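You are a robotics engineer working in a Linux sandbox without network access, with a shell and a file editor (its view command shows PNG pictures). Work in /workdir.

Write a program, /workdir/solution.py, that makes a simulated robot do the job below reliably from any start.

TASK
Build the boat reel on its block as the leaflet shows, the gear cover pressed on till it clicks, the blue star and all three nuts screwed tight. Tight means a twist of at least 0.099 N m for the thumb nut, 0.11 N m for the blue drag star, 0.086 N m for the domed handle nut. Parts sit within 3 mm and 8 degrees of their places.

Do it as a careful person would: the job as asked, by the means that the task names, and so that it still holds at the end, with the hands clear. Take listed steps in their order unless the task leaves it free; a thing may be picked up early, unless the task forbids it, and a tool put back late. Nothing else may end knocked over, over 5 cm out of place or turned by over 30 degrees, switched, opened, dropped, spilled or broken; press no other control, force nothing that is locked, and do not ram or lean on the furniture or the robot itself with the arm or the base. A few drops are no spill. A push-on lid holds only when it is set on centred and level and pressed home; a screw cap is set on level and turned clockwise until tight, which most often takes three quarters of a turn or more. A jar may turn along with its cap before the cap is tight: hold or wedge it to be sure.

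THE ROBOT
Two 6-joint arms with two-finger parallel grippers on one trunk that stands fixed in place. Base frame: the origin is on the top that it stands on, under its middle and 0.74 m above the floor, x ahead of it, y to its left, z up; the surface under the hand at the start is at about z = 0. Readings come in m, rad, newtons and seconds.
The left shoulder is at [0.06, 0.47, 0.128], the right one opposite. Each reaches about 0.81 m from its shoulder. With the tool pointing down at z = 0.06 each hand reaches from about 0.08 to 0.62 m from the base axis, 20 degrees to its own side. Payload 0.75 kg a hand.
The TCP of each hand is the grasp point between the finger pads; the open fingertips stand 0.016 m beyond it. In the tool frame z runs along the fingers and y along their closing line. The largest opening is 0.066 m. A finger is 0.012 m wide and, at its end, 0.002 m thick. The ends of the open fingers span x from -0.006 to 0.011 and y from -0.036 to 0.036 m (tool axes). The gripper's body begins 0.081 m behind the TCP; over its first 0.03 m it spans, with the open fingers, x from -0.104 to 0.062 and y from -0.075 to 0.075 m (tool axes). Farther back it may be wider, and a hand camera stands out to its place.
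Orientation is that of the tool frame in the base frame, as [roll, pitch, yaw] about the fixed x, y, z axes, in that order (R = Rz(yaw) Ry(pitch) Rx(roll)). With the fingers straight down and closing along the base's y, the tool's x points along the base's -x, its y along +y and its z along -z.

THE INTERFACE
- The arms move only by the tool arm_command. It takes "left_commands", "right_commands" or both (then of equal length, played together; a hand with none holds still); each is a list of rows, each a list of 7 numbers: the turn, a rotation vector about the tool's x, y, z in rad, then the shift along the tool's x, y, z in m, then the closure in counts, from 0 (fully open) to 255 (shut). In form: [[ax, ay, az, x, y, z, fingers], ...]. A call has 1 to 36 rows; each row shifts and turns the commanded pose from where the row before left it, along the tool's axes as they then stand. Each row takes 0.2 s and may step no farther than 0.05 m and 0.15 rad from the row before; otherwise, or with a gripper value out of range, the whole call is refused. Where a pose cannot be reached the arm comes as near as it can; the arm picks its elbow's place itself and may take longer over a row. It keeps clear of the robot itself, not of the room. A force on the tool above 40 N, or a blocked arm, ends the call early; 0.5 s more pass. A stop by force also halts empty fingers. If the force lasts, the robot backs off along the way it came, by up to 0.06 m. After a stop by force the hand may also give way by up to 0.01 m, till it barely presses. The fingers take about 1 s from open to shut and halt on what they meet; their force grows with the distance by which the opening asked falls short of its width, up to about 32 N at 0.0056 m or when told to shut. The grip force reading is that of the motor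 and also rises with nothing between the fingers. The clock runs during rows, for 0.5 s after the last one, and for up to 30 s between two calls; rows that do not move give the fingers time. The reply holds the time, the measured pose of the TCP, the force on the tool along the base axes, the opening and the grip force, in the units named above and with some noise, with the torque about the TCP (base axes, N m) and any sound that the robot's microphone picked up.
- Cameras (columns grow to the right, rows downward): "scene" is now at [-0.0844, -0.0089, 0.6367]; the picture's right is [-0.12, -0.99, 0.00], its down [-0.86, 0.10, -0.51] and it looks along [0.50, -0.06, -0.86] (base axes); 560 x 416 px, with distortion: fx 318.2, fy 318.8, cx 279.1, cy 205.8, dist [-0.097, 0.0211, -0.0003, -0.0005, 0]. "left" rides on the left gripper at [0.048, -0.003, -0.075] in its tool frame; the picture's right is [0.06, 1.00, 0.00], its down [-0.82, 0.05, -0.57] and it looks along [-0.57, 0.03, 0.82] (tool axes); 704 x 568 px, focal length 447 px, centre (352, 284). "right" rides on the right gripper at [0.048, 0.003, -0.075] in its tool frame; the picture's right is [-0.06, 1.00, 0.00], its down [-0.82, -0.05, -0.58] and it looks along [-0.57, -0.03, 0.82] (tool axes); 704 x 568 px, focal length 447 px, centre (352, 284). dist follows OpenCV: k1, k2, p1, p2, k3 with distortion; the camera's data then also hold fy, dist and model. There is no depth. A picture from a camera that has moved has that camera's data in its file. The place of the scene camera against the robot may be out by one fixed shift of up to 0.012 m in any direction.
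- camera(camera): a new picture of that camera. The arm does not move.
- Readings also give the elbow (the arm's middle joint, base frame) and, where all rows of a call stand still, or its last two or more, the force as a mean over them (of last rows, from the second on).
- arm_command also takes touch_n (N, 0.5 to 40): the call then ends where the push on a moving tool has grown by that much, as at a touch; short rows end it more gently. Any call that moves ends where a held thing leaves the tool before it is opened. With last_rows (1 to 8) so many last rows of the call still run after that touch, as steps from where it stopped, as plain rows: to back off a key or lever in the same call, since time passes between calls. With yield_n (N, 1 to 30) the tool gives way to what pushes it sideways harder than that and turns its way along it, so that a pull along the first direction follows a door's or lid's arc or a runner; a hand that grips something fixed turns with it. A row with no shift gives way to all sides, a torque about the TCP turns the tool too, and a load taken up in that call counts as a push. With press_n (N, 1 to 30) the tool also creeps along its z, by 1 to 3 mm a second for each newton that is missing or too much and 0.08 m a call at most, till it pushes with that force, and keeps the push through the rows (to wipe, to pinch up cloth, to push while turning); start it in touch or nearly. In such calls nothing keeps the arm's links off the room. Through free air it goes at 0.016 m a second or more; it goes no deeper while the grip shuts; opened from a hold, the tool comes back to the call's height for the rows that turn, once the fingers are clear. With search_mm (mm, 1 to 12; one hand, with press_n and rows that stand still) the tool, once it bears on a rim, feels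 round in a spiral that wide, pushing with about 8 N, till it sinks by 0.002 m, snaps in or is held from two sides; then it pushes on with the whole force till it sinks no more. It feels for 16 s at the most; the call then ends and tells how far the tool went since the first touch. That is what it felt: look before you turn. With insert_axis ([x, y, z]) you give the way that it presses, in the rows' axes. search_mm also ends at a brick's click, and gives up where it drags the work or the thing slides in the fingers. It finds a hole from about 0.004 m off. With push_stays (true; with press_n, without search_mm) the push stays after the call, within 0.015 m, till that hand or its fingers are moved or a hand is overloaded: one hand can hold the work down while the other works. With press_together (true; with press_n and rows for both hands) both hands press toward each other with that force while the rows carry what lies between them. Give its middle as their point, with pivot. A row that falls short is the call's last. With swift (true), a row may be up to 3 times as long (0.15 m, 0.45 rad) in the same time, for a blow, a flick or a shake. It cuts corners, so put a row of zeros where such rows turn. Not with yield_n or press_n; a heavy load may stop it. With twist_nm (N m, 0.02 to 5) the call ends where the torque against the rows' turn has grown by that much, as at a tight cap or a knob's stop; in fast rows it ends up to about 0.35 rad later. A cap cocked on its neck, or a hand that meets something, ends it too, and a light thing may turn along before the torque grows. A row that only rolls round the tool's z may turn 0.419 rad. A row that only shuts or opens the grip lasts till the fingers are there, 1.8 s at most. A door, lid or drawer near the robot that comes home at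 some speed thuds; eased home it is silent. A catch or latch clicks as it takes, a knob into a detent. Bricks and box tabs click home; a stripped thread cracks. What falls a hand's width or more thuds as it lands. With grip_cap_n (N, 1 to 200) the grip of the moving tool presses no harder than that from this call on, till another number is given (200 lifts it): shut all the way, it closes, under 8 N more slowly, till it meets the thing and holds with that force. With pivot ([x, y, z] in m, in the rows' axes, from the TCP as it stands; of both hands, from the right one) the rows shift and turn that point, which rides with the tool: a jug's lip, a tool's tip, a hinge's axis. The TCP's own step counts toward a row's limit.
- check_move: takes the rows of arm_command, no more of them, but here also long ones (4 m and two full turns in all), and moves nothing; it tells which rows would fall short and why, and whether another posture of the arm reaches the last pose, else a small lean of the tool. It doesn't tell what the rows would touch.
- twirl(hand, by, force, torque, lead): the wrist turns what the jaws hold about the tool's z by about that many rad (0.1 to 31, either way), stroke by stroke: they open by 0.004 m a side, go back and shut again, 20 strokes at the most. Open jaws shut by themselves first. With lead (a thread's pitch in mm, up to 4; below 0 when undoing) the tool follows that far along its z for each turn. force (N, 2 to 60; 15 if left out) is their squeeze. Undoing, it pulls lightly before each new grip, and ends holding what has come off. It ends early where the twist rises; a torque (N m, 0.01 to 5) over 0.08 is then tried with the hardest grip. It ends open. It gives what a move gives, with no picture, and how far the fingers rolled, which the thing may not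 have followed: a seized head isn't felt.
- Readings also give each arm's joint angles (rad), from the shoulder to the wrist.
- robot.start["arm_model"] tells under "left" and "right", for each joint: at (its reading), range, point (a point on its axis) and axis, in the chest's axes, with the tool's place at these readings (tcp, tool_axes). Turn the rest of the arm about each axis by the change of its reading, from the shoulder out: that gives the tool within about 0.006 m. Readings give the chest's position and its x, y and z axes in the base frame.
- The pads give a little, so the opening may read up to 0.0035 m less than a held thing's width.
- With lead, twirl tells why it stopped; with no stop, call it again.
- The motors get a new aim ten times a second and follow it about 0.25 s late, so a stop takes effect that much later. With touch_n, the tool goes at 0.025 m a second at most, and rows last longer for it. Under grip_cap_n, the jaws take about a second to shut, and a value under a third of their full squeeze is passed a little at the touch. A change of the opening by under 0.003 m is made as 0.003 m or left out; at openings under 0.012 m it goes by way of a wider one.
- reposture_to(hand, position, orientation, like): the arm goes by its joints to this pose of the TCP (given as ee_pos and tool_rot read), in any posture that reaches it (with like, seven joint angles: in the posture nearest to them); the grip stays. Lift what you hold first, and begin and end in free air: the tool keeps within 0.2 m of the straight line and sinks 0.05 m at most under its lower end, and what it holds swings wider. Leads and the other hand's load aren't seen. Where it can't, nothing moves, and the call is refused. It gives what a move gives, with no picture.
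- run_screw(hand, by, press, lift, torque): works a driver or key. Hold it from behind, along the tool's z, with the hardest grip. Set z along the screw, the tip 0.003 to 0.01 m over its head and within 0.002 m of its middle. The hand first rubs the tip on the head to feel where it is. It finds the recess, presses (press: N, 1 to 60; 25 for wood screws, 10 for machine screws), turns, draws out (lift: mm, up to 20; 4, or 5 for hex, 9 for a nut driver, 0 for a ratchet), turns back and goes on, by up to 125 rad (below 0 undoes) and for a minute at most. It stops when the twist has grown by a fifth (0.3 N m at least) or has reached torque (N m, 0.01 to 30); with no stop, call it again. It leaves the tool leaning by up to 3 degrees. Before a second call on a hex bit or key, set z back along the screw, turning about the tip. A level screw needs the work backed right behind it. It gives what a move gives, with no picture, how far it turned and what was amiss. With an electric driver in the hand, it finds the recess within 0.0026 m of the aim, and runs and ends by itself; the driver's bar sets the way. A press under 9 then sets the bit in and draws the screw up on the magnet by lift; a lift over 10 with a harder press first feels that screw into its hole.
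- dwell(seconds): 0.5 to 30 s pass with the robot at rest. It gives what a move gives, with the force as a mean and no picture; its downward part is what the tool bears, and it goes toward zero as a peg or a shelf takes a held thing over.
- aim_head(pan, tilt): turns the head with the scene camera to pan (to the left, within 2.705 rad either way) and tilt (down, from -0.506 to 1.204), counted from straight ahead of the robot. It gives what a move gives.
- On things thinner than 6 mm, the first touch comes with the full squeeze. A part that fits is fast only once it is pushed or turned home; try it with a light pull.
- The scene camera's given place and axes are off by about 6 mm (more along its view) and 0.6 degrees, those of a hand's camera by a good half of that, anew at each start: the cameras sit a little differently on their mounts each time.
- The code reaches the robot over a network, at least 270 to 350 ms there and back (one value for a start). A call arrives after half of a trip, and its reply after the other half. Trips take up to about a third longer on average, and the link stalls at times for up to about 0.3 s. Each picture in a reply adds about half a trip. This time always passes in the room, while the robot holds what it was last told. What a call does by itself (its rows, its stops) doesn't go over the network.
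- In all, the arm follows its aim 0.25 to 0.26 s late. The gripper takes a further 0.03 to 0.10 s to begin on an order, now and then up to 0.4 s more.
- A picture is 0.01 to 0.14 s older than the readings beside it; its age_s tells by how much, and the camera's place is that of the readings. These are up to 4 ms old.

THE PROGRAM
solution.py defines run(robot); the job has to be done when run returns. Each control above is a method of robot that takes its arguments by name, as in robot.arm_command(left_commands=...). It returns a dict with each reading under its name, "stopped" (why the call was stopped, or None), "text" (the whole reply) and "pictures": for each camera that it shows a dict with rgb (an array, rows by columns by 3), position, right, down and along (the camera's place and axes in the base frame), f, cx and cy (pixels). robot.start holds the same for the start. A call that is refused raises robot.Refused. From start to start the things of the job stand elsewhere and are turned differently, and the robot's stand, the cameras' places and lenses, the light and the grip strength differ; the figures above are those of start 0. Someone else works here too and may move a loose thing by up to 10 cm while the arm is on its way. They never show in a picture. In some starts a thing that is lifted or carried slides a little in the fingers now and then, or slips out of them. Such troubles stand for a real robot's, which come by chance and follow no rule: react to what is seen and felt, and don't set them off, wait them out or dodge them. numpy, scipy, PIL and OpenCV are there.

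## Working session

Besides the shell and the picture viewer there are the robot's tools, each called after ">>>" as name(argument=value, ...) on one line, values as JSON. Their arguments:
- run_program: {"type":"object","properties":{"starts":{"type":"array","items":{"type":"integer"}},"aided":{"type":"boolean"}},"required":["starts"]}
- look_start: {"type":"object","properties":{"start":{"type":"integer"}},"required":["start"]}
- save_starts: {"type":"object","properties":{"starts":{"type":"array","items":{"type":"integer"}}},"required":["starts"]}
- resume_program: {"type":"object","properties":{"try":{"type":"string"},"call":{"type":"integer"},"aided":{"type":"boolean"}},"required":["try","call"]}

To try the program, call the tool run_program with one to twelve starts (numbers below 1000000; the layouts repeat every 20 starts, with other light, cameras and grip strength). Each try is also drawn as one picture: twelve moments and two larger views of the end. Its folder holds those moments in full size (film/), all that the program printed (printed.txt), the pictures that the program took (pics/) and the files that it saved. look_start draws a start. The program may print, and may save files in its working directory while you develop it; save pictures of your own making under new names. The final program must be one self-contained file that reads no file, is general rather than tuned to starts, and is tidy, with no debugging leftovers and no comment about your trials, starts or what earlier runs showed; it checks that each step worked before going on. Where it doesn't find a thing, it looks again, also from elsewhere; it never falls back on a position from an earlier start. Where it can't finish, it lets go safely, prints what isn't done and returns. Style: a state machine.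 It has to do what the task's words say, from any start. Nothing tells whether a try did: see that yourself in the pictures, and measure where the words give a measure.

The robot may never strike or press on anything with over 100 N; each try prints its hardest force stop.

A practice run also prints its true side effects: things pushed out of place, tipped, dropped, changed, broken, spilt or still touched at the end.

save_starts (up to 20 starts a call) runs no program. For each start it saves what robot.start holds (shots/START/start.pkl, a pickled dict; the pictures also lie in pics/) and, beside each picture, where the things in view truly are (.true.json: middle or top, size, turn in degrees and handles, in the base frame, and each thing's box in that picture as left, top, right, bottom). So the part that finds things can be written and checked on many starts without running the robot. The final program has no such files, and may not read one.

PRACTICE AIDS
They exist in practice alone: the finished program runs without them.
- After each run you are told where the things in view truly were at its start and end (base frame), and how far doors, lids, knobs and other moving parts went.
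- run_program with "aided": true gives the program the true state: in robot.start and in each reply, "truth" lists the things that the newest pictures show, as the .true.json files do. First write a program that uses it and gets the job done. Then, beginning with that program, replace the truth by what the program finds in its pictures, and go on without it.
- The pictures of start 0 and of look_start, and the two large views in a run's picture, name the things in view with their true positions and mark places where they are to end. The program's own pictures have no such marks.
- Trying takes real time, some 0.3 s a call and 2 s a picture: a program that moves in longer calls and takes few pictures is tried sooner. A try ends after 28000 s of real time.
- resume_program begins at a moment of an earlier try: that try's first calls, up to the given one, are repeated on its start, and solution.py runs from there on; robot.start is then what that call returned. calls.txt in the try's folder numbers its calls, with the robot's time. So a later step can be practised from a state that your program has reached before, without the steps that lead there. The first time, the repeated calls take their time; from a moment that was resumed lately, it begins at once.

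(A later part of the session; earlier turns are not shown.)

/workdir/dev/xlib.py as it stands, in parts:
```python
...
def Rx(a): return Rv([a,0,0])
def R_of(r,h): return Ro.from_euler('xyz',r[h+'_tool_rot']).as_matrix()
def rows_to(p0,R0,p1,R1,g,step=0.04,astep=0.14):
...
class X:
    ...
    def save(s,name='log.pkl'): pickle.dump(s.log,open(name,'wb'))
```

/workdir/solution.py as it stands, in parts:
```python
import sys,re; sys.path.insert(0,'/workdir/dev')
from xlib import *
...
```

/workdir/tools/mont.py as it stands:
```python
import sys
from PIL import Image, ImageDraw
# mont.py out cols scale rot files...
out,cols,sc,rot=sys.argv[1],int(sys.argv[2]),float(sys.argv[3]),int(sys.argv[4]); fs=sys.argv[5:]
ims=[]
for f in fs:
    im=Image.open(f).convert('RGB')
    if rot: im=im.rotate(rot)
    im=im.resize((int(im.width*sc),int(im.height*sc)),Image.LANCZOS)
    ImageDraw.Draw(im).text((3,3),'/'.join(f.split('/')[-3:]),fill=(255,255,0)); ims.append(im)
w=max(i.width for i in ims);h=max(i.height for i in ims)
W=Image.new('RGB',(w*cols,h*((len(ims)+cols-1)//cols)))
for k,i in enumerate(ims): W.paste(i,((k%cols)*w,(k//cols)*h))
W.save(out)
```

>>> run_program(starts=[2], aided=true)

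```text
start 2: the program ran to its end; ended at 155 s after 112 calls; force stops 0; side effects: none; picture: runs/007_start2/film.png
truly, at the start (base frame, m): spool with yellow line middle [0.113, 0.278, 0.026], turned -108.0 degrees; side plate middle [0.29, 0.178, 0.053], turned -90.0 degrees; steel pinion middle [0.356, -0.069, 0.021], turned -148.0 degrees; brass main gear middle [0.38, 0.17, 0.019], turned -90.0 degrees; black drag disc middle [0.375, 0.085, 0.023], turned -90.0 degrees; steel drag disc middle [0.375, 0.0, 0.023], turned -90.0 degrees; brass spacer sleeve middle [0.303, -0.262, 0.022], turned -141.0 degrees; crank handle middle [0.37, -0.15, 0.034], turned -90.0 degrees; thumb nut middle [0.234, 0.274, 0.022], turned -179.0 degrees; thumb nut middle [0.423, 0.152, 0.022], turned -40.0 degrees; black gear cover middle [0.213, -0.305, 0.011], turned 161.0 degrees; blue drag star middle [0.19, -0.196, 0.026], turned -90.0 degrees; domed handle nut middle [0.122, -0.196, 0.007], turned 45.0 degrees; boat reel frame middle [0.23, -0.008, 0.061], turned -90.0 degrees; boat reel board middle [0.29, 0.0, 0.013], turned -90.0 degrees; boat reel leaflet middle [0.572, 0.016, 0.133], turned -89.0 degrees
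truly, at the end (base frame, m): spool with yellow line middle [0.113, 0.278, 0.026], turned -108.0 degrees; side plate middle [0.29, 0.178, 0.053], turned -90.0 degrees; steel pinion middle [0.356, -0.069, 0.021], turned -148.0 degrees; brass main gear middle [0.38, 0.17, 0.019], turned -90.0 degrees; black drag disc middle [0.375, 0.085, 0.023], turned -90.0 degrees; steel drag disc middle [0.375, 0.0, 0.023], turned -90.0 degrees; brass spacer sleeve middle [0.303, -0.262, 0.022], turned -141.0 degrees; crank handle middle [0.37, -0.15, 0.034], turned -90.0 degrees; thumb nut middle [0.234, 0.274, 0.022], turned -179.0 degrees; thumb nut middle [0.423, 0.152, 0.022], turned -40.0 degrees; black gear cover middle [0.213, -0.305, 0.011], turned 161.0 degrees; blue drag star middle [0.19, -0.196, 0.026], turned -90.0 degrees; domed handle nut middle [0.122, -0.196, 0.007], turned 45.0 degrees; boat reel frame middle [0.23, -0.008, 0.061], turned -90.0 degrees; boat reel board middle [0.29, 0.0, 0.013], turned -90.0 degrees
```

```bash
cd /workdir; cat runs/007_start2/out.txt | cut -c1-260; awk '{print $1,$3,$(NF-2),$(NF-1),$NF}' runs/007_start2/moves.txt | grep -v "None 0.066"; P=runs/007_start2/pics; python3 tools/mont.py pics/m.png 5 0.6 0 $(ls $P/*left.png | tail -n +2)
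```

```text
left 0.25 78 w 4 (row 4: the arm would meet the robot's body; short by 0.006 m and 0.0 rad; no clear posture reaches the last pose from here; it does with the tool turned by [-0.262, 0.0, 0.0] rad about the base axes)
left 0.25 82 w 4 (row 4: the arm would meet the robot's body; short by 0.024 m and 0.0 rad; no clear posture reaches the last pose from here; it does with the tool turned by [-0.192, 0.192, 0.0] rad about the base axes)
left 0.25 86 w 4 (row 4: the arm would meet the robot's body; short by 0.04 m and 0.0 rad; no clear posture reaches the last pose from here; it does with the tool turned by [-0.192, 0.192, 0.0] rad about the base axes)
left 0.25 90 w 4 (row 4: the arm would meet the robot's body; short by 0.058 m and 0.0 rad; no clear posture reaches the last pose from here; it does with the tool turned by [-0.367, 0.367, -0.017] rad about the base axes)
left 0.25 94 w 4 (row 4: the arm would meet the robot's body; short by 0.075 m and 0.0 rad; no clear posture reaches the last pose from here; it does with the tool turned by [-0.367, 0.367, -0.017] rad about the base axes)
left 0.25 100 w 4 (row 4: the arm would meet the robot's body; short by 0.099 m and 0.0 rad; no clear posture reaches the last pose from here)
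left 0.4 78 w 4 (row 4: the arm would meet the robot's body; short by 0.008 m and 0.0 rad; no clear posture reaches the last pose from here; it does with the tool turned by [-0.262, 0.0, 0.0] rad about the base axes)
left 0.4 82 w 4 (row 4: the arm would meet the robot's body; short by 0.038 m and 0.0 rad; no clear posture reaches the last pose from here; it does with the tool turned by [-0.192, 0.192, 0.0] rad about the base axes)
left 0.4 86 w 4 (row 4: the arm would meet the robot's body; short by 0.064 m and 0.0 rad; no clear posture reaches the last pose from here; it does with the tool turned by [-0.367, 0.367, -0.017] rad about the base axes)
left 0.4 90 w 4 (row 4: the arm would meet the robot's body; short by 0.092 m and 0.0 rad; no clear posture reaches the last pose from here; it does with the tool turned by [0.0, 0.524, 0.0] rad about the base axes)
left 0.4 94 w 4 (row 4: the arm would meet the robot's body; short by 0.119 m and 0.0 rad; no clear posture reaches the last pose from here)
left 0.4 100 w 4 (row 4: the arm would meet the robot's body; short by 0.159 m and 0.0 rad; no clear posture reaches the last pose from here)
41 left 69.0 None 0.0499
43 left 71.3 None 0.035
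45 left 73.7 None 0.0189
47 left 76.1 None 0.0
90 right 142.2 None 0.0499
92 right 144.5 None 0.035
94 right 146.8 None 0.0189
96 right 149.0 None 0.0
98 right 151.9 None 0.0657
100 right 154.6 None 0.0657
```

View /workdir/pics/m.png

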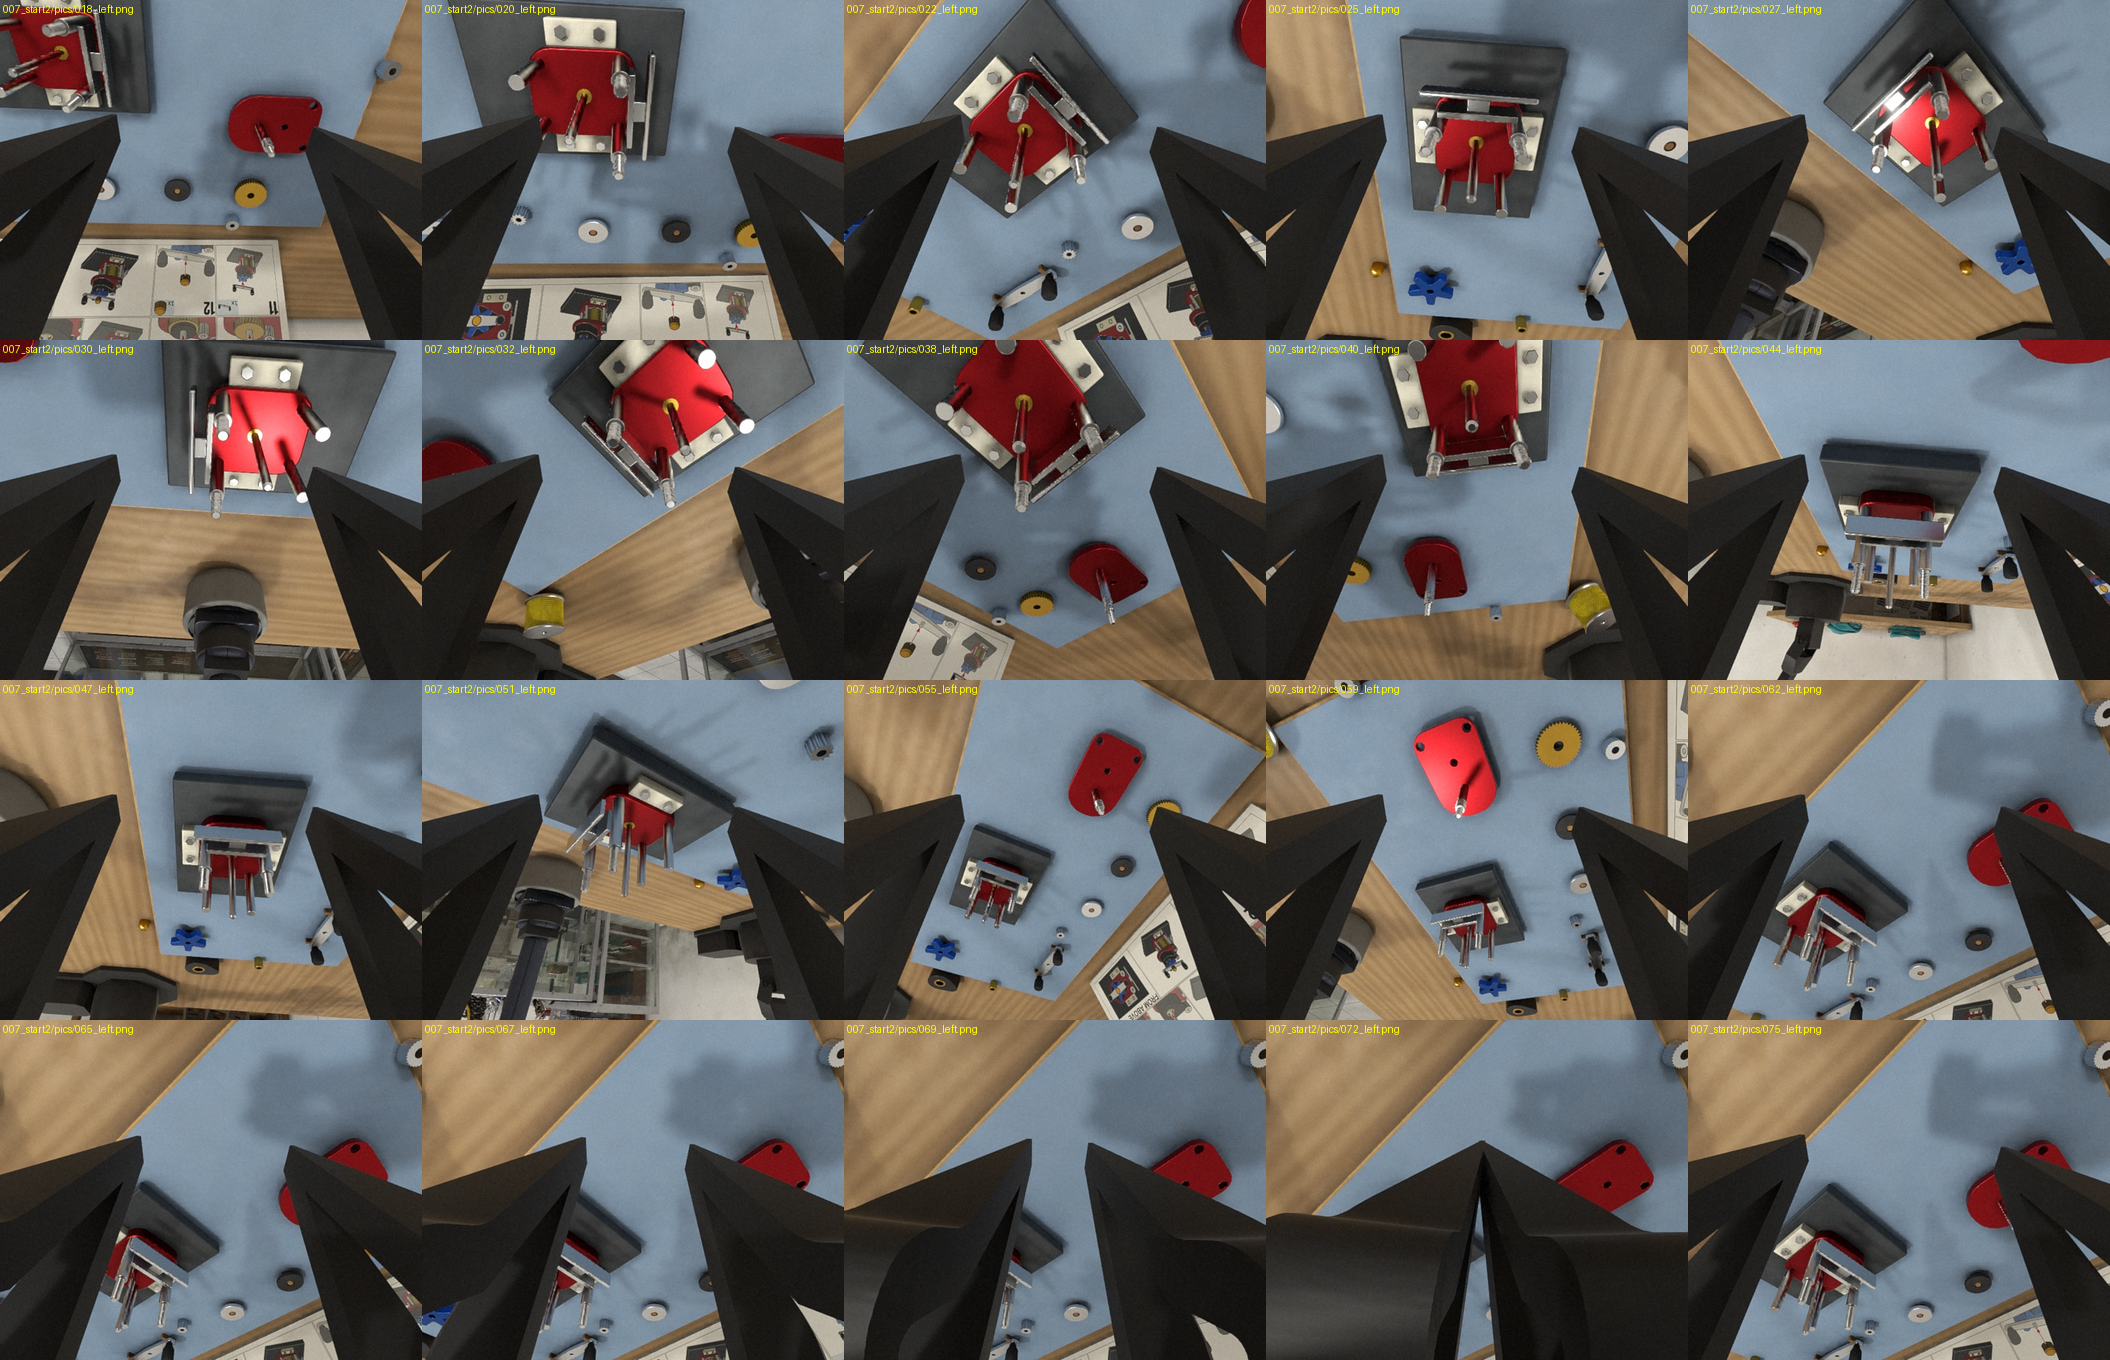

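```bash
cd /workdir; mkdir -p src; cat > src/10_geometry.py <<'E'
# ---------------------------------------------------------------- geometry

def rot(vector):
    """Rotation matrix of a rotation vector."""
    return cv2.Rodrigues(np.asarray(vector, float))[0]


def rotvec(matrix):
    return Rotation.from_matrix(matrix).as_rotvec()


def rot_x(angle):
    c, s = math.cos(angle), math.sin(angle)
    return np.array([[1, 0, 0], [0, c, -s], [0, s, c]])


def rot_y(angle):
    c, s = math.cos(angle), math.sin(angle)
    return np.array([[c, 0, s], [0, 1, 0], [-s, 0, c]])


def rot_z(angle):
    c, s = math.cos(angle), math.sin(angle)
    return np.array([[c, -s, 0], [s, c, 0], [0, 0, 1]])


def unit(vector):
    return vector / (np.linalg.norm(vector, axis=-1, keepdims=True) + 1e-12)


def wrap(angle, period=2 * math.pi):
    return (angle + period / 2) % period - period / 2


def turn_between(a, b):
    """The smallest rotation that takes direction a to direction b."""
    axis = np.cross(a, b)
    return rot(unit(axis) * math.atan2(np.linalg.norm(axis), np.dot(a, b)))


class Pose:
    """A rigid placement: position p and rotation matrix R."""

    def __init__(self, p=(0, 0, 0), R=None):
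        self.p = np.array(p, float)
        self.R = np.eye(3) if R is None else np.array(R, float)

    def __mul__(self, other):
        return Pose(self.p + self.R @ other.p, self.R @ other.R)

    def __call__(self, points):
        return np.asarray(points, float) @ self.R.T + self.p

    def inv(self):
        return Pose(-self.R.T @ self.p, self.R.T)

    def nudged(self, step):
        """Shifted by step[:3] and turned about its own origin by step[3:], in the outer axes."""
        return Pose(self.p + step[:3], rot(step[3:]) @ self.R)

    def shifted(self, shift):
        return Pose(self.p + shift, self.R)

    def minus(self, other):
        """The step with which other.nudged(step) is this pose."""
        return np.r_[self.p - other.p, rotvec(self.R @ other.R.T)]

    @property
    def yaw(self):
        return math.atan2(self.R[1, 0] - self.R[0, 1], self.R[0, 0] + self.R[1, 1])

    @property
    def tilt(self):
        return math.acos(np.clip(self.R[2, 2], -1, 1))
E
cat > src/00_head.py <<'E'
import math

import cv2
import numpy as np
from scipy.spatial.transform import Rotation

MM = 1e-3
DEG = math.pi / 180
UP = np.array([0.0, 0.0, 1.0])
E
python3 - <<'E'
import json,glob
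for s in range(0,20,2):
    print(s,[ (round(j['f'],1),j['cx'],j['cy'],j.get('dist')) for j in [json.load(open(f'shots/{s}/pics/000_{c}.json')) for c in ('left','right','scene')]])
import pickle,numpy as np,sys
sys.path.insert(0,'dev')
from xlib import *
for s in (0,3,7):
  d=pickle.load(open(f'shots/{s}/start.pkl','rb'))
  for h in('left','right'):
    R=R_of(d,h);p=np.array(d[h+'_ee_pos']);c=d['pictures'][h]
    print(s,h,R.T@(c['position']-p),R.T@c['right'],R.T@c['along'])
E
python3 - <<'E'
from PIL import Image
P='runs/007_start2/pics/'
W=Image.new('RGB',(1500,1350))
for k,(f,box) in enumerate([('044_left',(160,150,410,400+50)),('025_left',(225,100,475,400)),('051_left',(150,80,400,380))]):
    W.paste(Image.open(P+f+'.png').crop(box).resize((500,600),Image.LANCZOS),(k*500,0))
W.paste(Image.open('runs/004_start3/pics/100_left.png').crop((200,0,500,200)).resize((750,500),Image.LANCZOS),(0,600))
W.paste(Image.open(P+'038_left.png').crop((360,320,520,490)).resize((640,680),Image.LANCZOS),(760,600))
W.save('pics/m.png')
E
```

```text
0 [(447.2, 352.0, 284.0, None), (447.2, 352.0, 284.0, None), (318.2, 279.1, 205.8, [-0.097, 0.0211, -0.0003, -0.0005, 0])]
2 [(447.2, 352.0, 284.0, None), (447.2, 352.0, 284.0, None), (327.5, 279.1, 205.8, [-0.097, 0.0211, -0.0003, -0.0005, 0])]
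4 [(447.2, 352.0, 284.0, None), (447.2, 352.0, 284.0, None), (273.8, 279.1, 205.8, [-0.097, 0.0211, -0.0003, -0.0005, 0])]
6 [(447.2, 352.0, 284.0, None), (447.2, 352.0, 284.0, None), (262.8, 279.1, 205.8, [-0.097, 0.0211, -0.0003, -0.0005, 0])]
8 [(447.2, 352.0, 284.0, None), (447.2, 352.0, 284.0, None), (320.8, 279.1, 205.8, [-0.097, 0.0211, -0.0003, -0.0005, 0])]
10 [(447.2, 352.0, 284.0, None), (447.2, 352.0, 284.0, None), (244.6, 279.1, 205.8, [-0.097, 0.0211, -0.0003, -0.0005, 0])]
12 [(447.2, 352.0, 284.0, None), (447.2, 352.0, 284.0, None), (251.4, 279.1, 205.8, [-0.097, 0.0211, -0.0003, -0.0005, 0])]
14 [(447.2, 352.0, 284.0, None), (447.2, 352.0, 284.0, None), (261.7, 279.1, 205.8, [-0.097, 0.0211, -0.0003, -0.0005, 0])]
16 [(447.2, 352.0, 284.0, None), (447.2, 352.0, 284.0, None), (254.0, 279.1, 205.8, [-0.097, 0.0211, -0.0003, -0.0005, 0])]
18 [(447.2, 352.0, 284.0, None), (447.2, 352.0, 284.0, None), (323.9, 279.1, 205.8, [-0.097, 0.0211, -0.0003, -0.0005, 0])]
0 left [ 0.0476 -0.0034 -0.0742] [0.0598 0.9982 0.    ] [-0.5725  0.0342  0.8192]
0 right [ 0.0479  0.0025 -0.0743] [-0.0608  0.9982  0.0004] [-0.573  -0.0352  0.8189]
3 left [ 0.0476 -0.0022 -0.0742] [ 0.0616  0.9981 -0.0002] [-0.5736  0.0356  0.8183]
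3 right [ 0.0479  0.0036 -0.0746] [-0.0594  0.9982 -0.0008] [-0.5742 -0.0335  0.8181]
7 left [ 0.0474 -0.0025 -0.074 ] [ 0.0588  0.9982 -0.0007] [-0.5734  0.0344  0.8185]
7 right [ 0.0468  0.0029 -0.0735] [-0.061   0.9981 -0.0006] [-0.5737 -0.0346  0.8184]
```

View /workdir/pics/m.png

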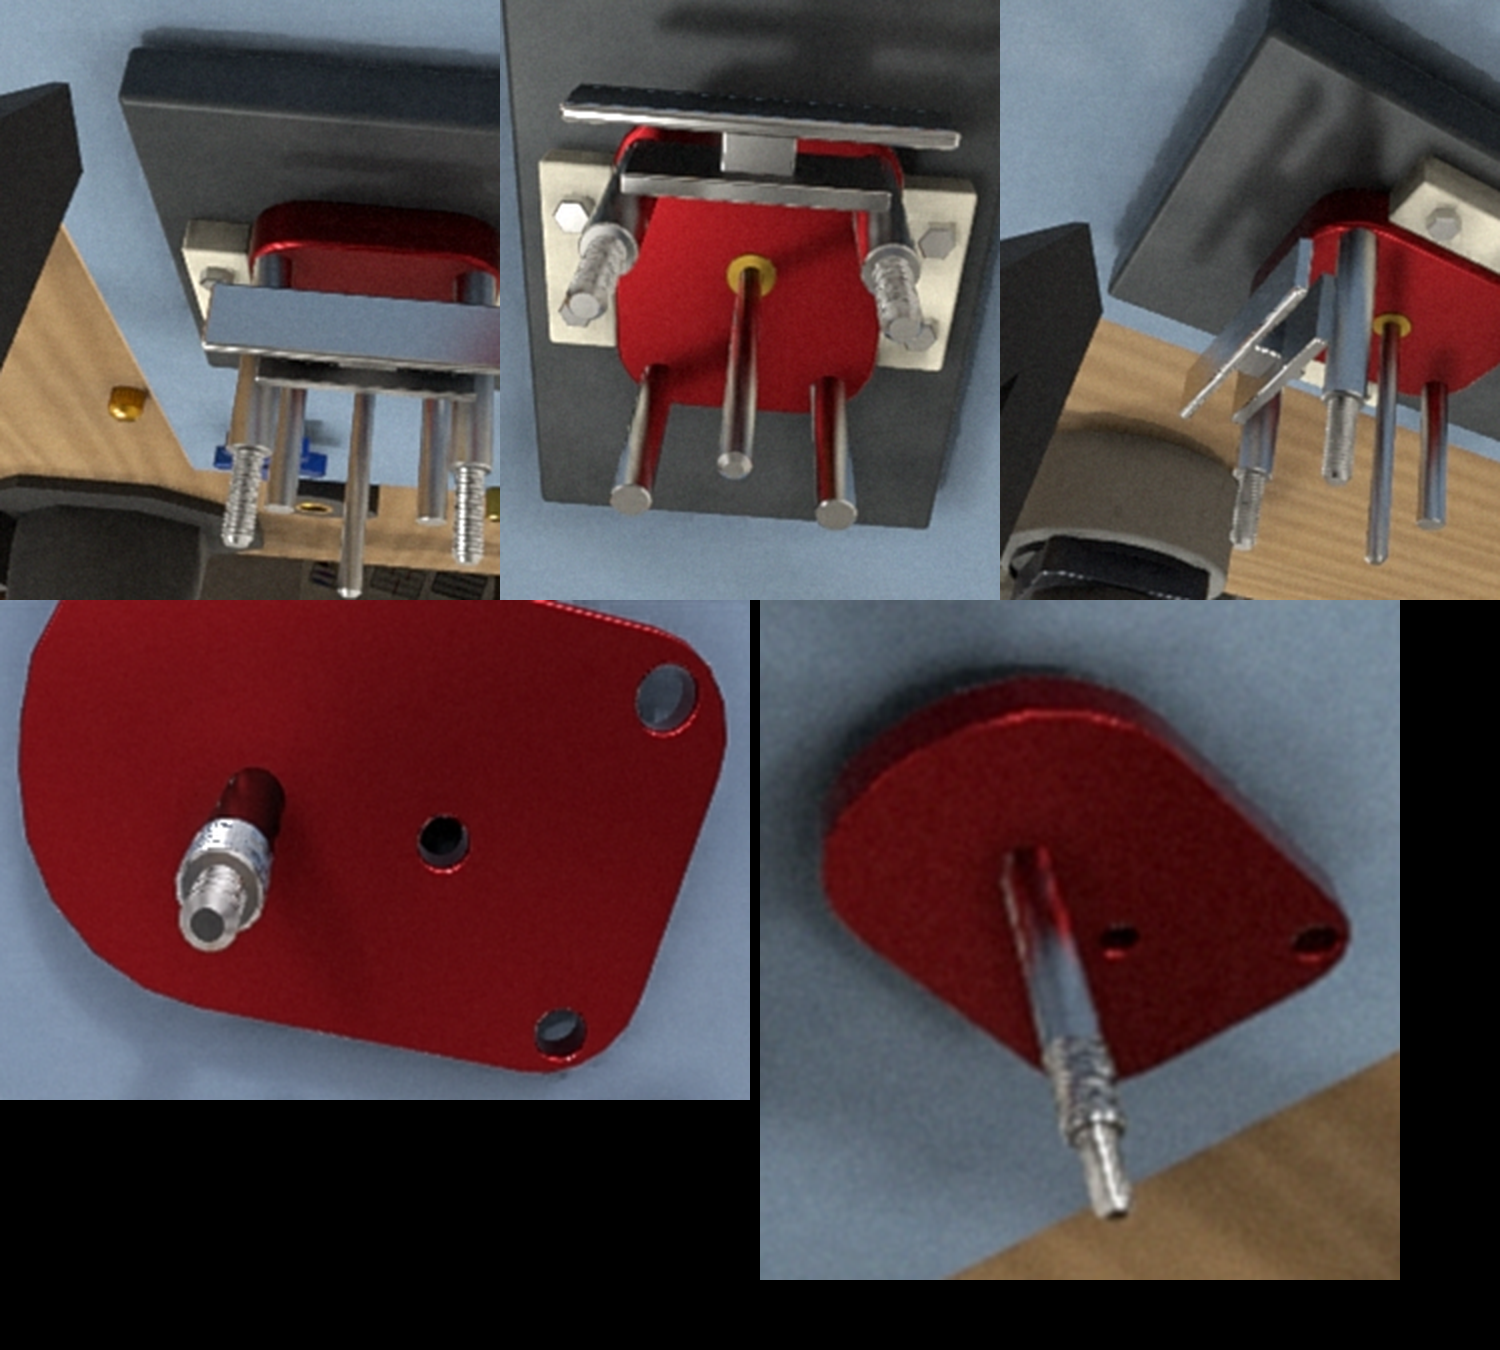

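```bash
cd /workdir; cat > src/20_shapes.py <<'E'
# ---------------------------------------------------------------- shapes of the things

ANY, BLUE, RED, BRASS, DARK, LIGHT = range(6)


def arc(cx, cy, radius, start=0.0, end=360.0, count=12):
    angles = np.radians(np.linspace(start, end, count))
    return np.c_[cx + radius * np.cos(angles), cy + radius * np.sin(angles)]


def box(x0, x1, y0, y1):
    return np.array([[x0, y0], [x1, y0], [x1, y1], [x0, y1]], float)


class Shape:
    """Upright solids that hide things, and the edges to look for. Built in mm, kept in m.

    Each edge point has a tangent, a direction out of its face and a cue: the colour that is
    expected to fade in that direction.
    """

    def __init__(self):
        self.cylinders, self.prisms, self.flanks = [], [], []
        self.points, self.tangents, self.outward = (np.zeros((0, 3)) for _ in range(3))
        self.cues, self.weights = np.zeros(0, int), np.zeros(0)

    def _add(self, points, tangents, outward, cue, weight):
        self.points = np.vstack([self.points, points * MM])
        self.tangents = np.vstack([self.tangents, tangents])
        self.outward = np.vstack([self.outward, outward])
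        self.cues = np.r_[self.cues, np.full(len(points), cue)]
        self.weights = np.r_[self.weights, np.full(len(points), weight)]
        return self

    def ring(self, cx, cy, radius, z, cue=ANY, count=24, hole=False, weight=1.0):
        angles = (np.arange(count) + 0.5) * 2 * math.pi / count
        out = np.c_[np.cos(angles), np.sin(angles), np.zeros(count)]
        return self._add(out * radius + [cx, cy, z], np.cross(UP, out), -out if hole else out, cue, weight)

    def outline(self, corners, z, cue=ANY, count=48, weight=1.0):
        """The edge of a counter-clockwise polygon at height z."""
        sides = np.roll(corners, -1, 0) - corners
        lengths = np.linalg.norm(sides, axis=1)
        ends = np.cumsum(lengths)
        along = (np.arange(count) + 0.5) * ends[-1] / count
        k = np.searchsorted(ends, along)
        tangents = np.c_[unit(sides[k]), np.zeros(count)]
        flat = corners[k] + tangents[:, :2] * (along - ends[k] + lengths[k])[:, None]
        return self._add(np.c_[flat, np.full(count, z)], tangents, np.cross(tangents, UP), cue, weight)

    def cylinder(self, cx, cy, radius, z0, z1, cue=ANY, flank=0, weight=1.0):
        """A solid cylinder, with so many edge points on each side of its silhouette."""
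        self.cylinders.append(np.array([cx, cy, radius, z0, z1]) * MM)
        for z in z0 + (np.arange(flank) + 0.5) * (z1 - z0) / max(flank, 1):
            self.flanks.append([cx * MM, cy * MM, z * MM, radius * MM, cue, weight])
        return self

    def prism(self, corners, z0, z1):
        """A solid on a convex, counter-clockwise polygon."""
        sides = np.roll(corners, -1, 0) - corners
        keep = np.linalg.norm(sides, axis=1) > 1e-6
        normals = np.cross(np.c_[unit(sides[keep]), np.zeros(keep.sum())], UP)
        offsets = np.sum(normals[:, :2] * corners[keep], axis=1)
        self.prisms.append((np.vstack([normals, UP, -UP]), np.r_[offsets, z1, -z0] * MM))
        return self

    def edges(self, eye):
        """Points, tangents, outward directions, cues and weights as seen from eye (own axes)."""
        parts = [(self.points, self.tangents, self.outward, self.cues, self.weights)]
        if self.flanks:
            f = np.array(self.flanks)
            toward = (eye - f[:, :3]) * [1, 1, 0]
            cos = np.clip(f[:, 3] / (np.linalg.norm(toward, axis=1) + 1e-9), 0, 1)[:, None]
            toward = unit(toward)
            for side in (1, -1):
                out = toward * cos + side * np.cross(UP, toward) * np.sqrt(1 - cos ** 2)
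                parts.append((f[:, :3] + out * f[:, 3:4], np.tile(UP, (len(f), 1)), out,
                              f[:, 4].astype(int), f[:, 5] * (cos[:, 0] < 0.7)))
        return [np.concatenate(column) for column in zip(*parts)]

    def hides(self, eye, points, grow=0.0):
        """Which of the points lie behind the solids, seen from eye (all in own axes)."""
        hidden = np.zeros(len(points), bool)
        rays = points - eye
        reach = 1 - (0.6 * MM + 3 * max(grow, 0)) / np.linalg.norm(rays, axis=1)
        grow -= 0.12 * MM
        rays = np.where(np.abs(rays) < 1e-9, 1e-9, rays)
        flat = rays[:, 0] ** 2 + rays[:, 1] ** 2
        for cx, cy, radius, z0, z1 in self.cylinders:
            ox, oy = eye[0] - cx, eye[1] - cy
            half = (ox * rays[:, 0] + oy * rays[:, 1]) / flat
            root = half ** 2 - (ox * ox + oy * oy - (radius + grow) ** 2) / flat
            width = np.sqrt(np.maximum(root, 0))
            a, b = (z0 - grow - eye[2]) / rays[:, 2], (z1 + grow - eye[2]) / rays[:, 2]
            enter = np.maximum(np.maximum(-half - width, np.minimum(a, b)), 0)
            leave = np.minimum(np.minimum(-half + width, np.maximum(a, b)), reach)
            hidden |= (root > 0) & (enter < leave)
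        for normals, offsets in self.prisms:
            speed = rays @ normals.T
            speed = np.where(np.abs(speed) < 1e-12, 1e-12, speed)
            at = (offsets + grow - normals @ eye) / speed
            enter = np.where(speed < 0, at, 0).max(axis=1)
            hidden |= np.maximum(enter, 0) < np.minimum(np.where(speed > 0, at, 1).min(axis=1), reach)
        return hidden
E
cat > src/30_vision.py <<'E'
# ---------------------------------------------------------------- pictures and edge fitting

def colour_cues(rgb):
    """How much of each cue's colour there is in the given pixels (last axis: r, g, b)."""
    r, g, b = rgb[..., 0], rgb[..., 1], rgb[..., 2]
    total = r + g + b + 24
    level = 0.25 * np.log(total)
    return np.stack([np.zeros_like(r), 1.5 * (b - r) / total, (r - g) / total,
                     1.5 * (np.minimum(r, g) - b) / total, -level, level], axis=-1)


class View:
    """One picture, free of distortion, with the pose of its camera (x right, y down, z ahead)."""

    def __init__(self, picture):
        rgb = np.asarray(picture["rgb"], np.float32)
        self.f, self.centre = float(picture["f"]), np.array([picture["cx"], picture["cy"]], float) - 0.5
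        if picture.get("dist") is not None:
            lens = np.array([[self.f, 0, self.centre[0]], [0, picture["fy"], self.centre[1]], [0, 0, 1]])
            plain = np.array([[self.f, 0, self.centre[0]], [0, self.f, self.centre[1]], [0, 0, 1]])
            rgb = cv2.undistort(rgb, lens, np.asarray(picture["dist"], float), None, plain)
        self.rgb = cv2.GaussianBlur(rgb, (0, 0), 0.6)
        self.height, self.width = rgb.shape[:2]
        axes = np.c_[picture["right"], picture["down"], picture["along"]]
        self.pose = Pose(picture["position"], Rotation.from_matrix(axes).as_matrix())
        self.free = np.ones(rgb.shape[:2], bool)

    def project(self, points, pose=None):
        """Pixels and depths of points."""
        pose = pose or self.pose
        local = (points - pose.p) @ pose.R
        depth = local[..., 2]
        return local[..., :2] / np.maximum(depth, 1e-3)[..., None] * self.f + self.centre, depth

    def rays(self, pixels):
        flat = (np.asarray(pixels, float) - self.centre) / self.f
        return np.concatenate([flat, np.ones(flat.shape[:-1] + (1,))], axis=-1) @ self.pose.R.T

    def on_level(self, pixels, z):
        """The points at height z that the pixels show."""
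        rays = self.rays(pixels)
        return self.pose.p + rays * ((z - self.pose.p[2]) / np.minimum(rays[..., 2], -1e-3))[..., None]

    def shows(self, pixels, depth, margin=3):
        """Which pixels lie in the picture and are not covered by the robot."""
        u, v = pixels[..., 0], pixels[..., 1]
        inside = (depth > 0.02) & (u >= margin) & (v >= margin) & (u < self.width - margin) & (v < self.height - margin)
        return inside & self.free[np.clip(v, 0, self.height - 1).astype(int), np.clip(u, 0, self.width - 1).astype(int)]

    def sample(self, pixels, image=None):
        """Colours at a 2-d array of pixels."""
        pixels = pixels.astype(np.float32)
        return cv2.remap(self.rgb if image is None else image, pixels[..., 0], pixels[..., 1],
                         cv2.INTER_LINEAR, borderMode=cv2.BORDER_REPLICATE)


class Body:
    """A shape at a pose."""

    def __init__(self, shape, pose):
        self.shape, self.pose = shape, pose

    def hides(self, eye, points, grow=0.0):
        back = self.pose.inv()
        return self.shape.hides(back(eye), back(points), grow)


class Edges:
    """The visible edge points of a body in a view, and the picture's edges found near each of them."""

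    def __init__(self, view, body, others=(), reach=6.0, grow=0.0):
        points, tangents, outward, cues, weights = body.shape.edges(body.pose.inv()(view.pose.p))
        world = body.pose(points)
        pixels, depth = view.project(world)
        self.index = np.flatnonzero(view.shows(pixels, depth) & (weights > 0))
        for other in {id(b): b for b in (body, *others)}.values():
            if len(self.index):
                self.index = self.index[~other.hides(view.pose.p, world[self.index], 0 if other is body else grow)]
        k = self.index
        self.view, self.body, self.points, self.weights, self.cues = view, body, points[k], weights[k], cues[k]
        self.pixels = pixels[k]
        along = unit(view.project(body.pose(points[k] + 0.1 * MM * tangents[k]))[0] - self.pixels)
        self.normals = along[:, ::-1] * [1, -1]
        out = view.project(body.pose(points[k] + 0.1 * MM * outward[k]))[0] - self.pixels
        self.normals *= np.where(np.sum(self.normals * out, axis=1) < 0, -1, 1)[:, None]
        self.offsets, self.strengths = np.zeros((len(k), 4)), np.zeros((len(k), 4))
        if len(k) and reach:
            self._search(along, reach)

    def _search(self, along, reach):
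        steps = np.arange(-round(reach) - 3, round(reach) + 3.01, 0.5)
        line = self.pixels[:, None] + steps[:, None] * self.normals[:, None]
        profile = sum(self.view.sample(line + side * along[:, None]) for side in (-1.2, 0, 1.2)) / 3
        slope = np.linalg.norm(profile[:, 2:] - profile[:, :-2], axis=2)[:, 4:-4]
        before, after = profile[:, 2:-8], profile[:, 8:-2]
        contrast = slope / ((before + after).mean(axis=2) / 2 + 25)
        fade = np.take_along_axis(colour_cues(before) - colour_cues(after), self.cues[:, None, None], axis=2)[..., 0]
        strength = contrast ** 2 / (contrast ** 2 + 0.09 ** 2)
        strength *= np.where(self.cues[:, None] == ANY, 1, np.clip(fade / 0.05, 0, 1))
        left, middle, right = slope[:, :-2], slope[:, 1:-1], slope[:, 2:]
        fine = 0.25 * (left - right) / np.minimum(left - 2 * middle + right, -1e-6)
        strength = strength[:, 1:-1] * ((middle >= left) & (middle > right))
        strength *= np.sqrt(middle / (cv2.dilate(slope, np.ones((1, 13), np.uint8))[:, 1:-1] + 1e-6))
        best = np.argsort(-strength, axis=1)[:, :4]
        self.offsets = np.take_along_axis(steps[6:-6] + np.clip(fine, -0.5, 0.5), best, axis=1)
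        self.strengths = np.take_along_axis(strength, best, axis=1)

    def match(self, camera, pose, spread, points=None):
        """Misfit in pixels, its weight, the points and the misfit's gradient in space."""
        world = pose(self.points if points is None else points)
        pixels, depth = self.view.project(world, camera)
        misfit = np.sum((pixels - self.pixels) * self.normals, axis=1)[:, None] - self.offsets
        belief = self.strengths * np.exp(-0.5 * (misfit / spread) ** 2)
        total = belief.sum(axis=1)
        flat = (pixels - self.view.centre) / self.view.f
        gradient = np.c_[self.normals, -np.sum(self.normals * flat, axis=1)] * (self.view.f / depth)[:, None]
        return ((belief * misfit).sum(axis=1) / (total + 1e-9), self.weights * total / (total + 0.25),
                world, gradient @ camera.R.T)
E
cat > dev/lib.py <<'E'
"""Loads the parts of the program into one namespace for offline work."""
import glob,os,json,pickle,sys
for _f in sorted(glob.glob('/workdir/src/*.py')): exec(compile(open(_f).read(),_f,'exec'))
from PIL import Image
np.set_printoptions(precision=2,suppress=True,linewidth=170)
def loadpic(png):
    d=json.load(open(png[:-4]+'.json')); d['rgb']=np.array(Image.open(png).convert('RGB')); return d
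def draw(view,edges,scale=2,crop=None,spread=1.0):
    im=np.clip(view.rgb,0,255).astype(np.uint8).copy(); im[~view.free]//=2
    x0,y0,x1,y1=crop or (0,0,view.width,view.height)
    im=cv2.resize(im[y0:y1,x0:x1],None,fx=scale,fy=scale,interpolation=cv2.INTER_CUBIC)
    for e in edges:
        if not len(e.points): continue
        m,w,world,_=e.match(view.pose,e.body.pose,spread)
        px=view.project(world)[0]
        for p,ww in zip(px,w/np.maximum(e.weights,1e-6)):
            c=((p-[x0,y0]+0.5)*scale-0.5)*16
            cv2.circle(im,(int(c[0]),int(c[1])),16,(0,255,0) if ww>0.5 else (255,0,255),-1,cv2.LINE_AA,4)
    return im
def tile(ims,cols,out='/workdir/pics/m.png'):
    h=max(i.shape[0] for i in ims);w=max(i.shape[1] for i in ims)
    W=np.zeros((h*((len(ims)+cols-1)//cols),w*cols,3),np.uint8)
    for k,i in enumerate(ims): W[k//cols*h:k//cols*h+i.shape[0],k%cols*w:k%cols*w+i.shape[1]]=i
    Image.fromarray(W).save(out)
def label(im,t): cv2.putText(im,str(t),(3,14),cv2.FONT_HERSHEY_SIMPLEX,0.5,(255,255,0),1,cv2.LINE_AA); return im
E
cat > /tmp/a.py <<'E'
import sys; sys.path.insert(0,'/workdir/dev')
from lib import *
# fingers: zoom at two openings
P='runs/007_start2/pics/'
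ims=[]
for f in ('062_left','067_left','069_left','072_left'):
    im=loadpic(P+f+'.png')['rgb']; im=(255*(im/255.)**0.5).astype(np.uint8)
    for x in range(0,704,50): cv2.line(im,(x,0),(x,6),(255,0,0)); cv2.putText(im,str(x),(x,16),0,0.3,(255,0,0))
    for y in range(0,568,50): cv2.line(im,(0,y),(6,y),(255,0,0)); cv2.putText(im,str(y),(8,y+3),0,0.3,(255,0,0))
    ims.append(im)
tile(ims,2)
E
python3 /tmp/a.py
```

```text
(no output)
```

View /workdir/pics/m.png

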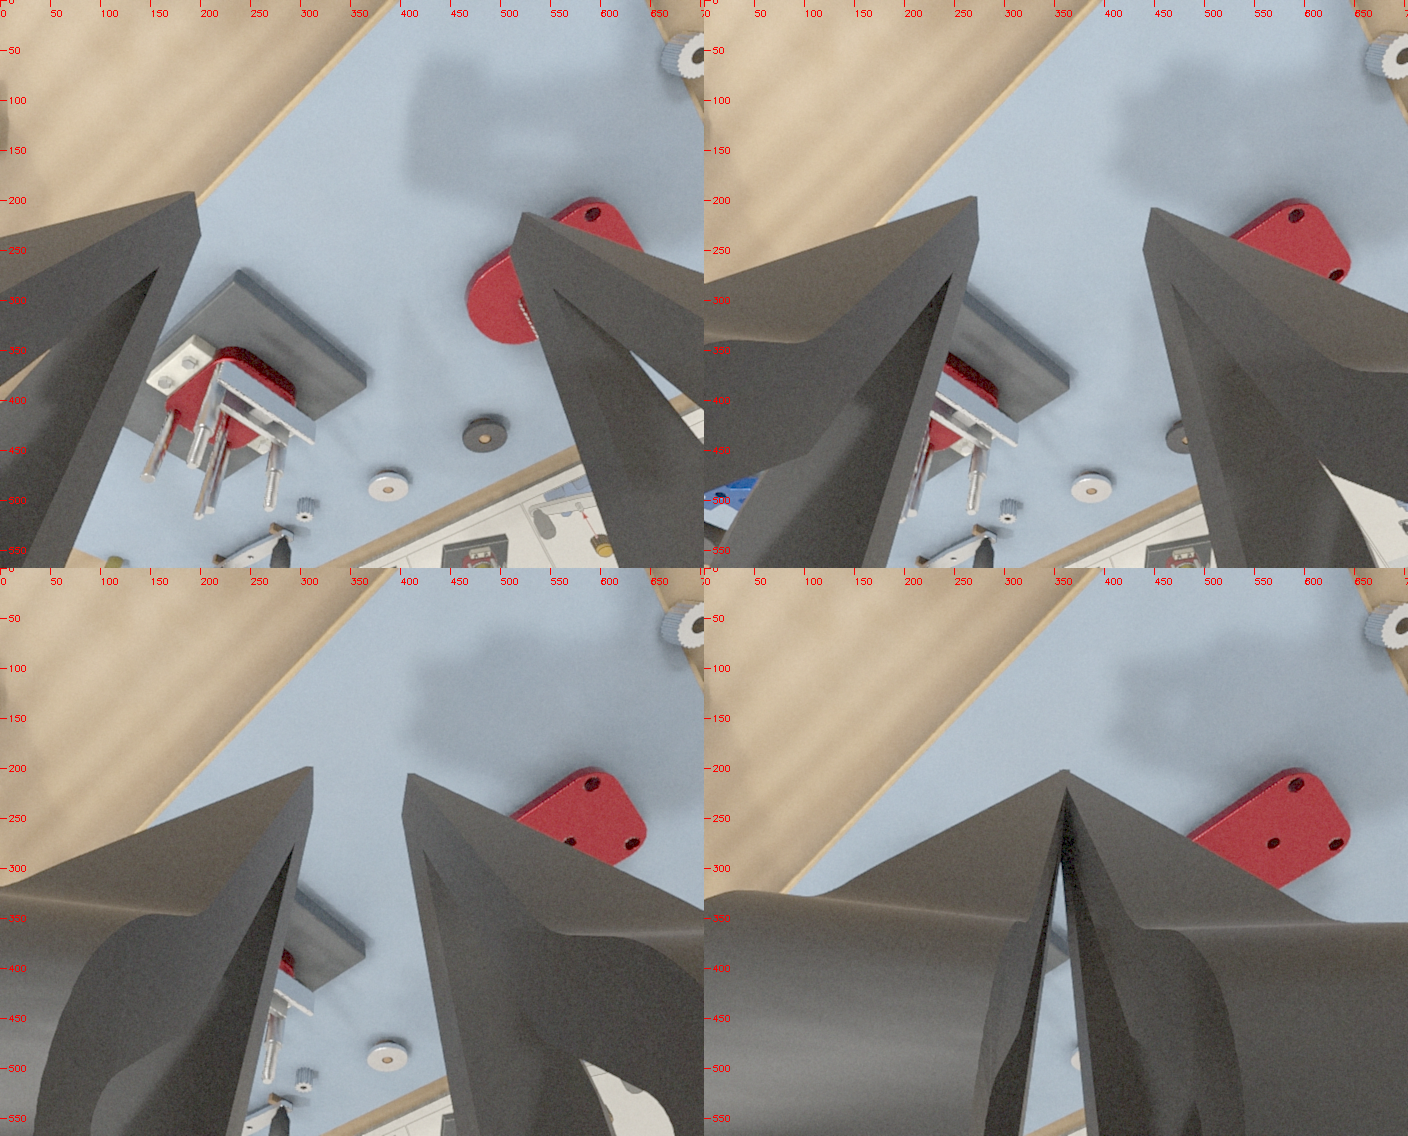

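```bash
cd /workdir; python3 - <<'E'
s=open('src/20_shapes.py').read()
s=s.replace('''    def cylinder(self,''','''    def segment(self, start, end, outward, cue=ANY, count=8, weight=1.0):
        start, end = np.array(start, float), np.array(end, float)
        points = start + (np.arange(count) + 0.5)[:, None] / count * (end - start)
        return self._add(points, np.tile(unit(end - start), (count, 1)), np.tile(outward, (count, 1)), cue, weight)

    def cylinder(self,''',1)
open('src/20_shapes.py','w').write(s)
E
cat > dev/ba.py <<'E'
"""Offline bundle adjustment of poses and shape dimensions on picture edges."""
from lib import *
class Var:
    def __init__(s,pose,sig): s.pose=pose; s.prior=pose; s.sig=np.array(sig,float)
def ba(obs,geo,free,schedule,gsig=3.0,verbose=True):
    """obs: list of (view, camVar, [(builder(geo)->Shape, poseVar or Pose, use)]) ; geo dict, free names."""
    g0=dict(geo)
    for reach,spread in schedule:
        vars_={}
        for v,cam,bs in obs:
            for x in [cam]+[b[1] for b in bs]:
                if isinstance(x,Var): vars_.setdefault(id(x),(x,len(vars_)*6))
        n=len(vars_)*6; N=n+len(free)
        cache={}
        def shape(b,k=None):
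            if (b,k) not in cache:
                g=dict(geo)
                if k: g[k]+=0.01
                cache[b,k]=b(g)
            return cache[b,k]
        E=[]
        for v,cam,bs in obs:
            v.pose=cam.pose if isinstance(cam,Var) else cam
            bodies=[Body(shape(b[0]),b[1].pose if isinstance(b[1],Var) else b[1]) for b in bs]
            for b,body in zip(bs,bodies):
                if len(b)>2 and not b[2]: continue
                e=Edges(v,body,bodies,reach)
                if not len(e.points): continue
                eye=body.pose.inv()(v.pose.p)
                D=np.stack([(shape(b[0],k).edges(eye)[0][e.index]-e.points)/0.01 for k in free],2) if free else np.zeros((len(e.points),3,0))
                E.append((e,cam,b[1],D))
        dg=np.zeros(len(free))
        for it in range(4):
            H=np.zeros((N,N));b_=np.zeros(N);ss=0;sw=0;tot=0
            for e,cam,pv,D in E:
                cp=cam.pose if isinstance(cam,Var) else cam; bp=pv.pose if isinstance(pv,Var) else pv
                m,w,X,G=e.match(cp,bp,spread,e.points+D@dg)
                cols=[];J=[]
                if isinstance(cam,Var): J.append(-np.c_[G,np.cross(X-cp.p,G)]); o=vars_[id(cam)][1]; cols+=range(o,o+6)
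                if isinstance(pv,Var): J.append(np.c_[G,np.cross(X-bp.p,G)]); o=vars_[id(pv)][1]; cols+=range(o,o+6)
                J.append(np.einsum('ni,nik->nk',G@bp.R,D)); cols+=range(n,N)
                J=np.hstack(J); H[np.ix_(cols,cols)]+=J.T@(J*w[:,None]); b_[cols]-=J.T@(w*m); ss+=(w*m*m).sum(); sw+=w.sum(); tot+=e.weights.sum()
            for x,o in vars_.values():
                H[o:o+6,o:o+6]+=np.diag(1/x.sig**2); b_[o:o+6]-=x.pose.minus(x.prior)/x.sig**2
            for i,k in enumerate(free): H[n+i,n+i]+=1/gsig**2; b_[n+i]-=(geo[k]+dg[i]-g0[k])/gsig**2
            d=np.linalg.solve(H,b_)
            for x,o in vars_.values(): x.pose=x.pose.nudged(d[o:o+6])
            dg+=d[n:]
        for i,k in enumerate(free): geo[k]+=dg[i]
        if verbose: print('reach',reach,'spread',spread,'rms %.2f'%np.sqrt(ss/sw),'found %.2f'%(sw/tot))
    sd=np.sqrt(np.diag(np.linalg.inv(H)))
    if verbose and free: print(' '.join('%s=%.2f(%.2f)'%(k,geo[k],sd[n+i]) for i,k in enumerate(free)))
    for v,cam,bs in obs: v.pose=cam.pose if isinstance(cam,Var) else cam
def show(o,geo,**kw):
    v,cam,bs=o
    v.pose=cam.pose if isinstance(cam,Var) else cam
    bodies=[Body(b[0](geo),b[1].pose if isinstance(b[1],Var) else b[1]) for b in bs]
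    return draw(v,[Edges(v,b,bodies,3) for b in bodies],**kw)
def toolpose(r,h): return Pose(r[h+'_ee_pos'],Rotation.from_euler('xyz',r[h+'_tool_rot']).as_matrix())
E
cat > dev/fit_fingers.py <<'E'
import sys; sys.path.insert(0,'/workdir/dev')
from ba import *
geo=dict(w=6,t=2,ox=15,oy=35,ix=15,iy=2,y0=0)
def finger(gap):
    def b(g):
        s=Shape()
        for k in (1,-1):
            y=gap*500+g['y0']
            A=np.array([g['w'],k*y,16]);B=np.array([-g['w'],k*y,16]);C=A+[0,k*g['t'],0]
            s.segment(A+[-1,0,0],B+[1,0,0],[0,-k,0],DARK,8)
            s.segment(A+[0,0.4*k,0],C-[0,0.4*k,0],[1,0,0.3],DARK,2)
            d=np.array([g['ox']/100,k*g['oy']/100,-1]); s.segment(C+d*1,C+d*28,[1,k,0],DARK,16)
            d=np.array([-g['ix']/100,k*g['iy']/100,-1]); s.segment(B+d*1,B+d*45,[-1,-k,0],DARK,20)
        return s
    return b
obs=[]
def mount(r,h,v): return toolpose(r,h).inv()*v.pose
L=pickle.load(open('runs/007_start2/log.pkl','rb'))
SIG=[.005]*3+[.35*DEG]*3
for h in ('left','right'):
    P=[l for l in L if l[0]=='camera' and l[1]['camera']==h][-6:]
    cam=None
    for l in P:
        v=View(l[3][h]); cam=cam or Var(mount(l[4],h,v),SIG)
        if l[4][h+'_finger_gap']>0.01: obs.append((v,cam,[(finger(l[4][h+'_finger_gap']),Pose())]))
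n0=len(obs)
for s in range(20):
    d=pickle.load(open(f'shots/{s}/start.pkl','rb'))
    for h in ('left','right'):
        v=View(d['pictures'][h]); obs.append((v,Var(mount(d,h,v),SIG),[(finger(.066),Pose())]))
ba(obs,geo,list(geo),[(40,20),(30,10),(15,6),(8,3),(5,1.5),(4,1),(4,0.7)],gsig=10)
D=np.array([o[1].pose.minus(o[1].prior) for o in obs[n0:]])*([1e3]*3+[1/DEG]*3)
print(D.mean(0),D.std(0)); print(np.array([o[1].prior.p for o in obs[n0:]]).mean(0)*1e3)
tile([show(obs[i],geo,scale=1) for i in (0,3,7,12,13,20)],3)
E
python3 dev/fit_fingers.py
```

```text
reach 40 spread 20 rms 4.75 found 0.84
reach 30 spread 10 rms 2.53 found 0.81
reach 15 spread 6 rms 1.27 found 0.80
reach 8 spread 3 rms 0.65 found 0.78
reach 5 spread 1.5 rms 0.31 found 0.76
reach 4 spread 1 rms 0.21 found 0.75
reach 4 spread 0.7 rms 0.18 found 0.75
w=5.04(0.02) t=1.56(0.08) ox=19.90(0.37) oy=44.66(1.22) ix=35.79(0.44) iy=9.97(0.21) y0=0.00(0.04)
[-3.24 -0.41 -1.08  0.02 -0.03 -0.05] [2.82 1.61 4.33 0.26 0.2  0.32]
[ 48.07   0.04 -74.19]
```

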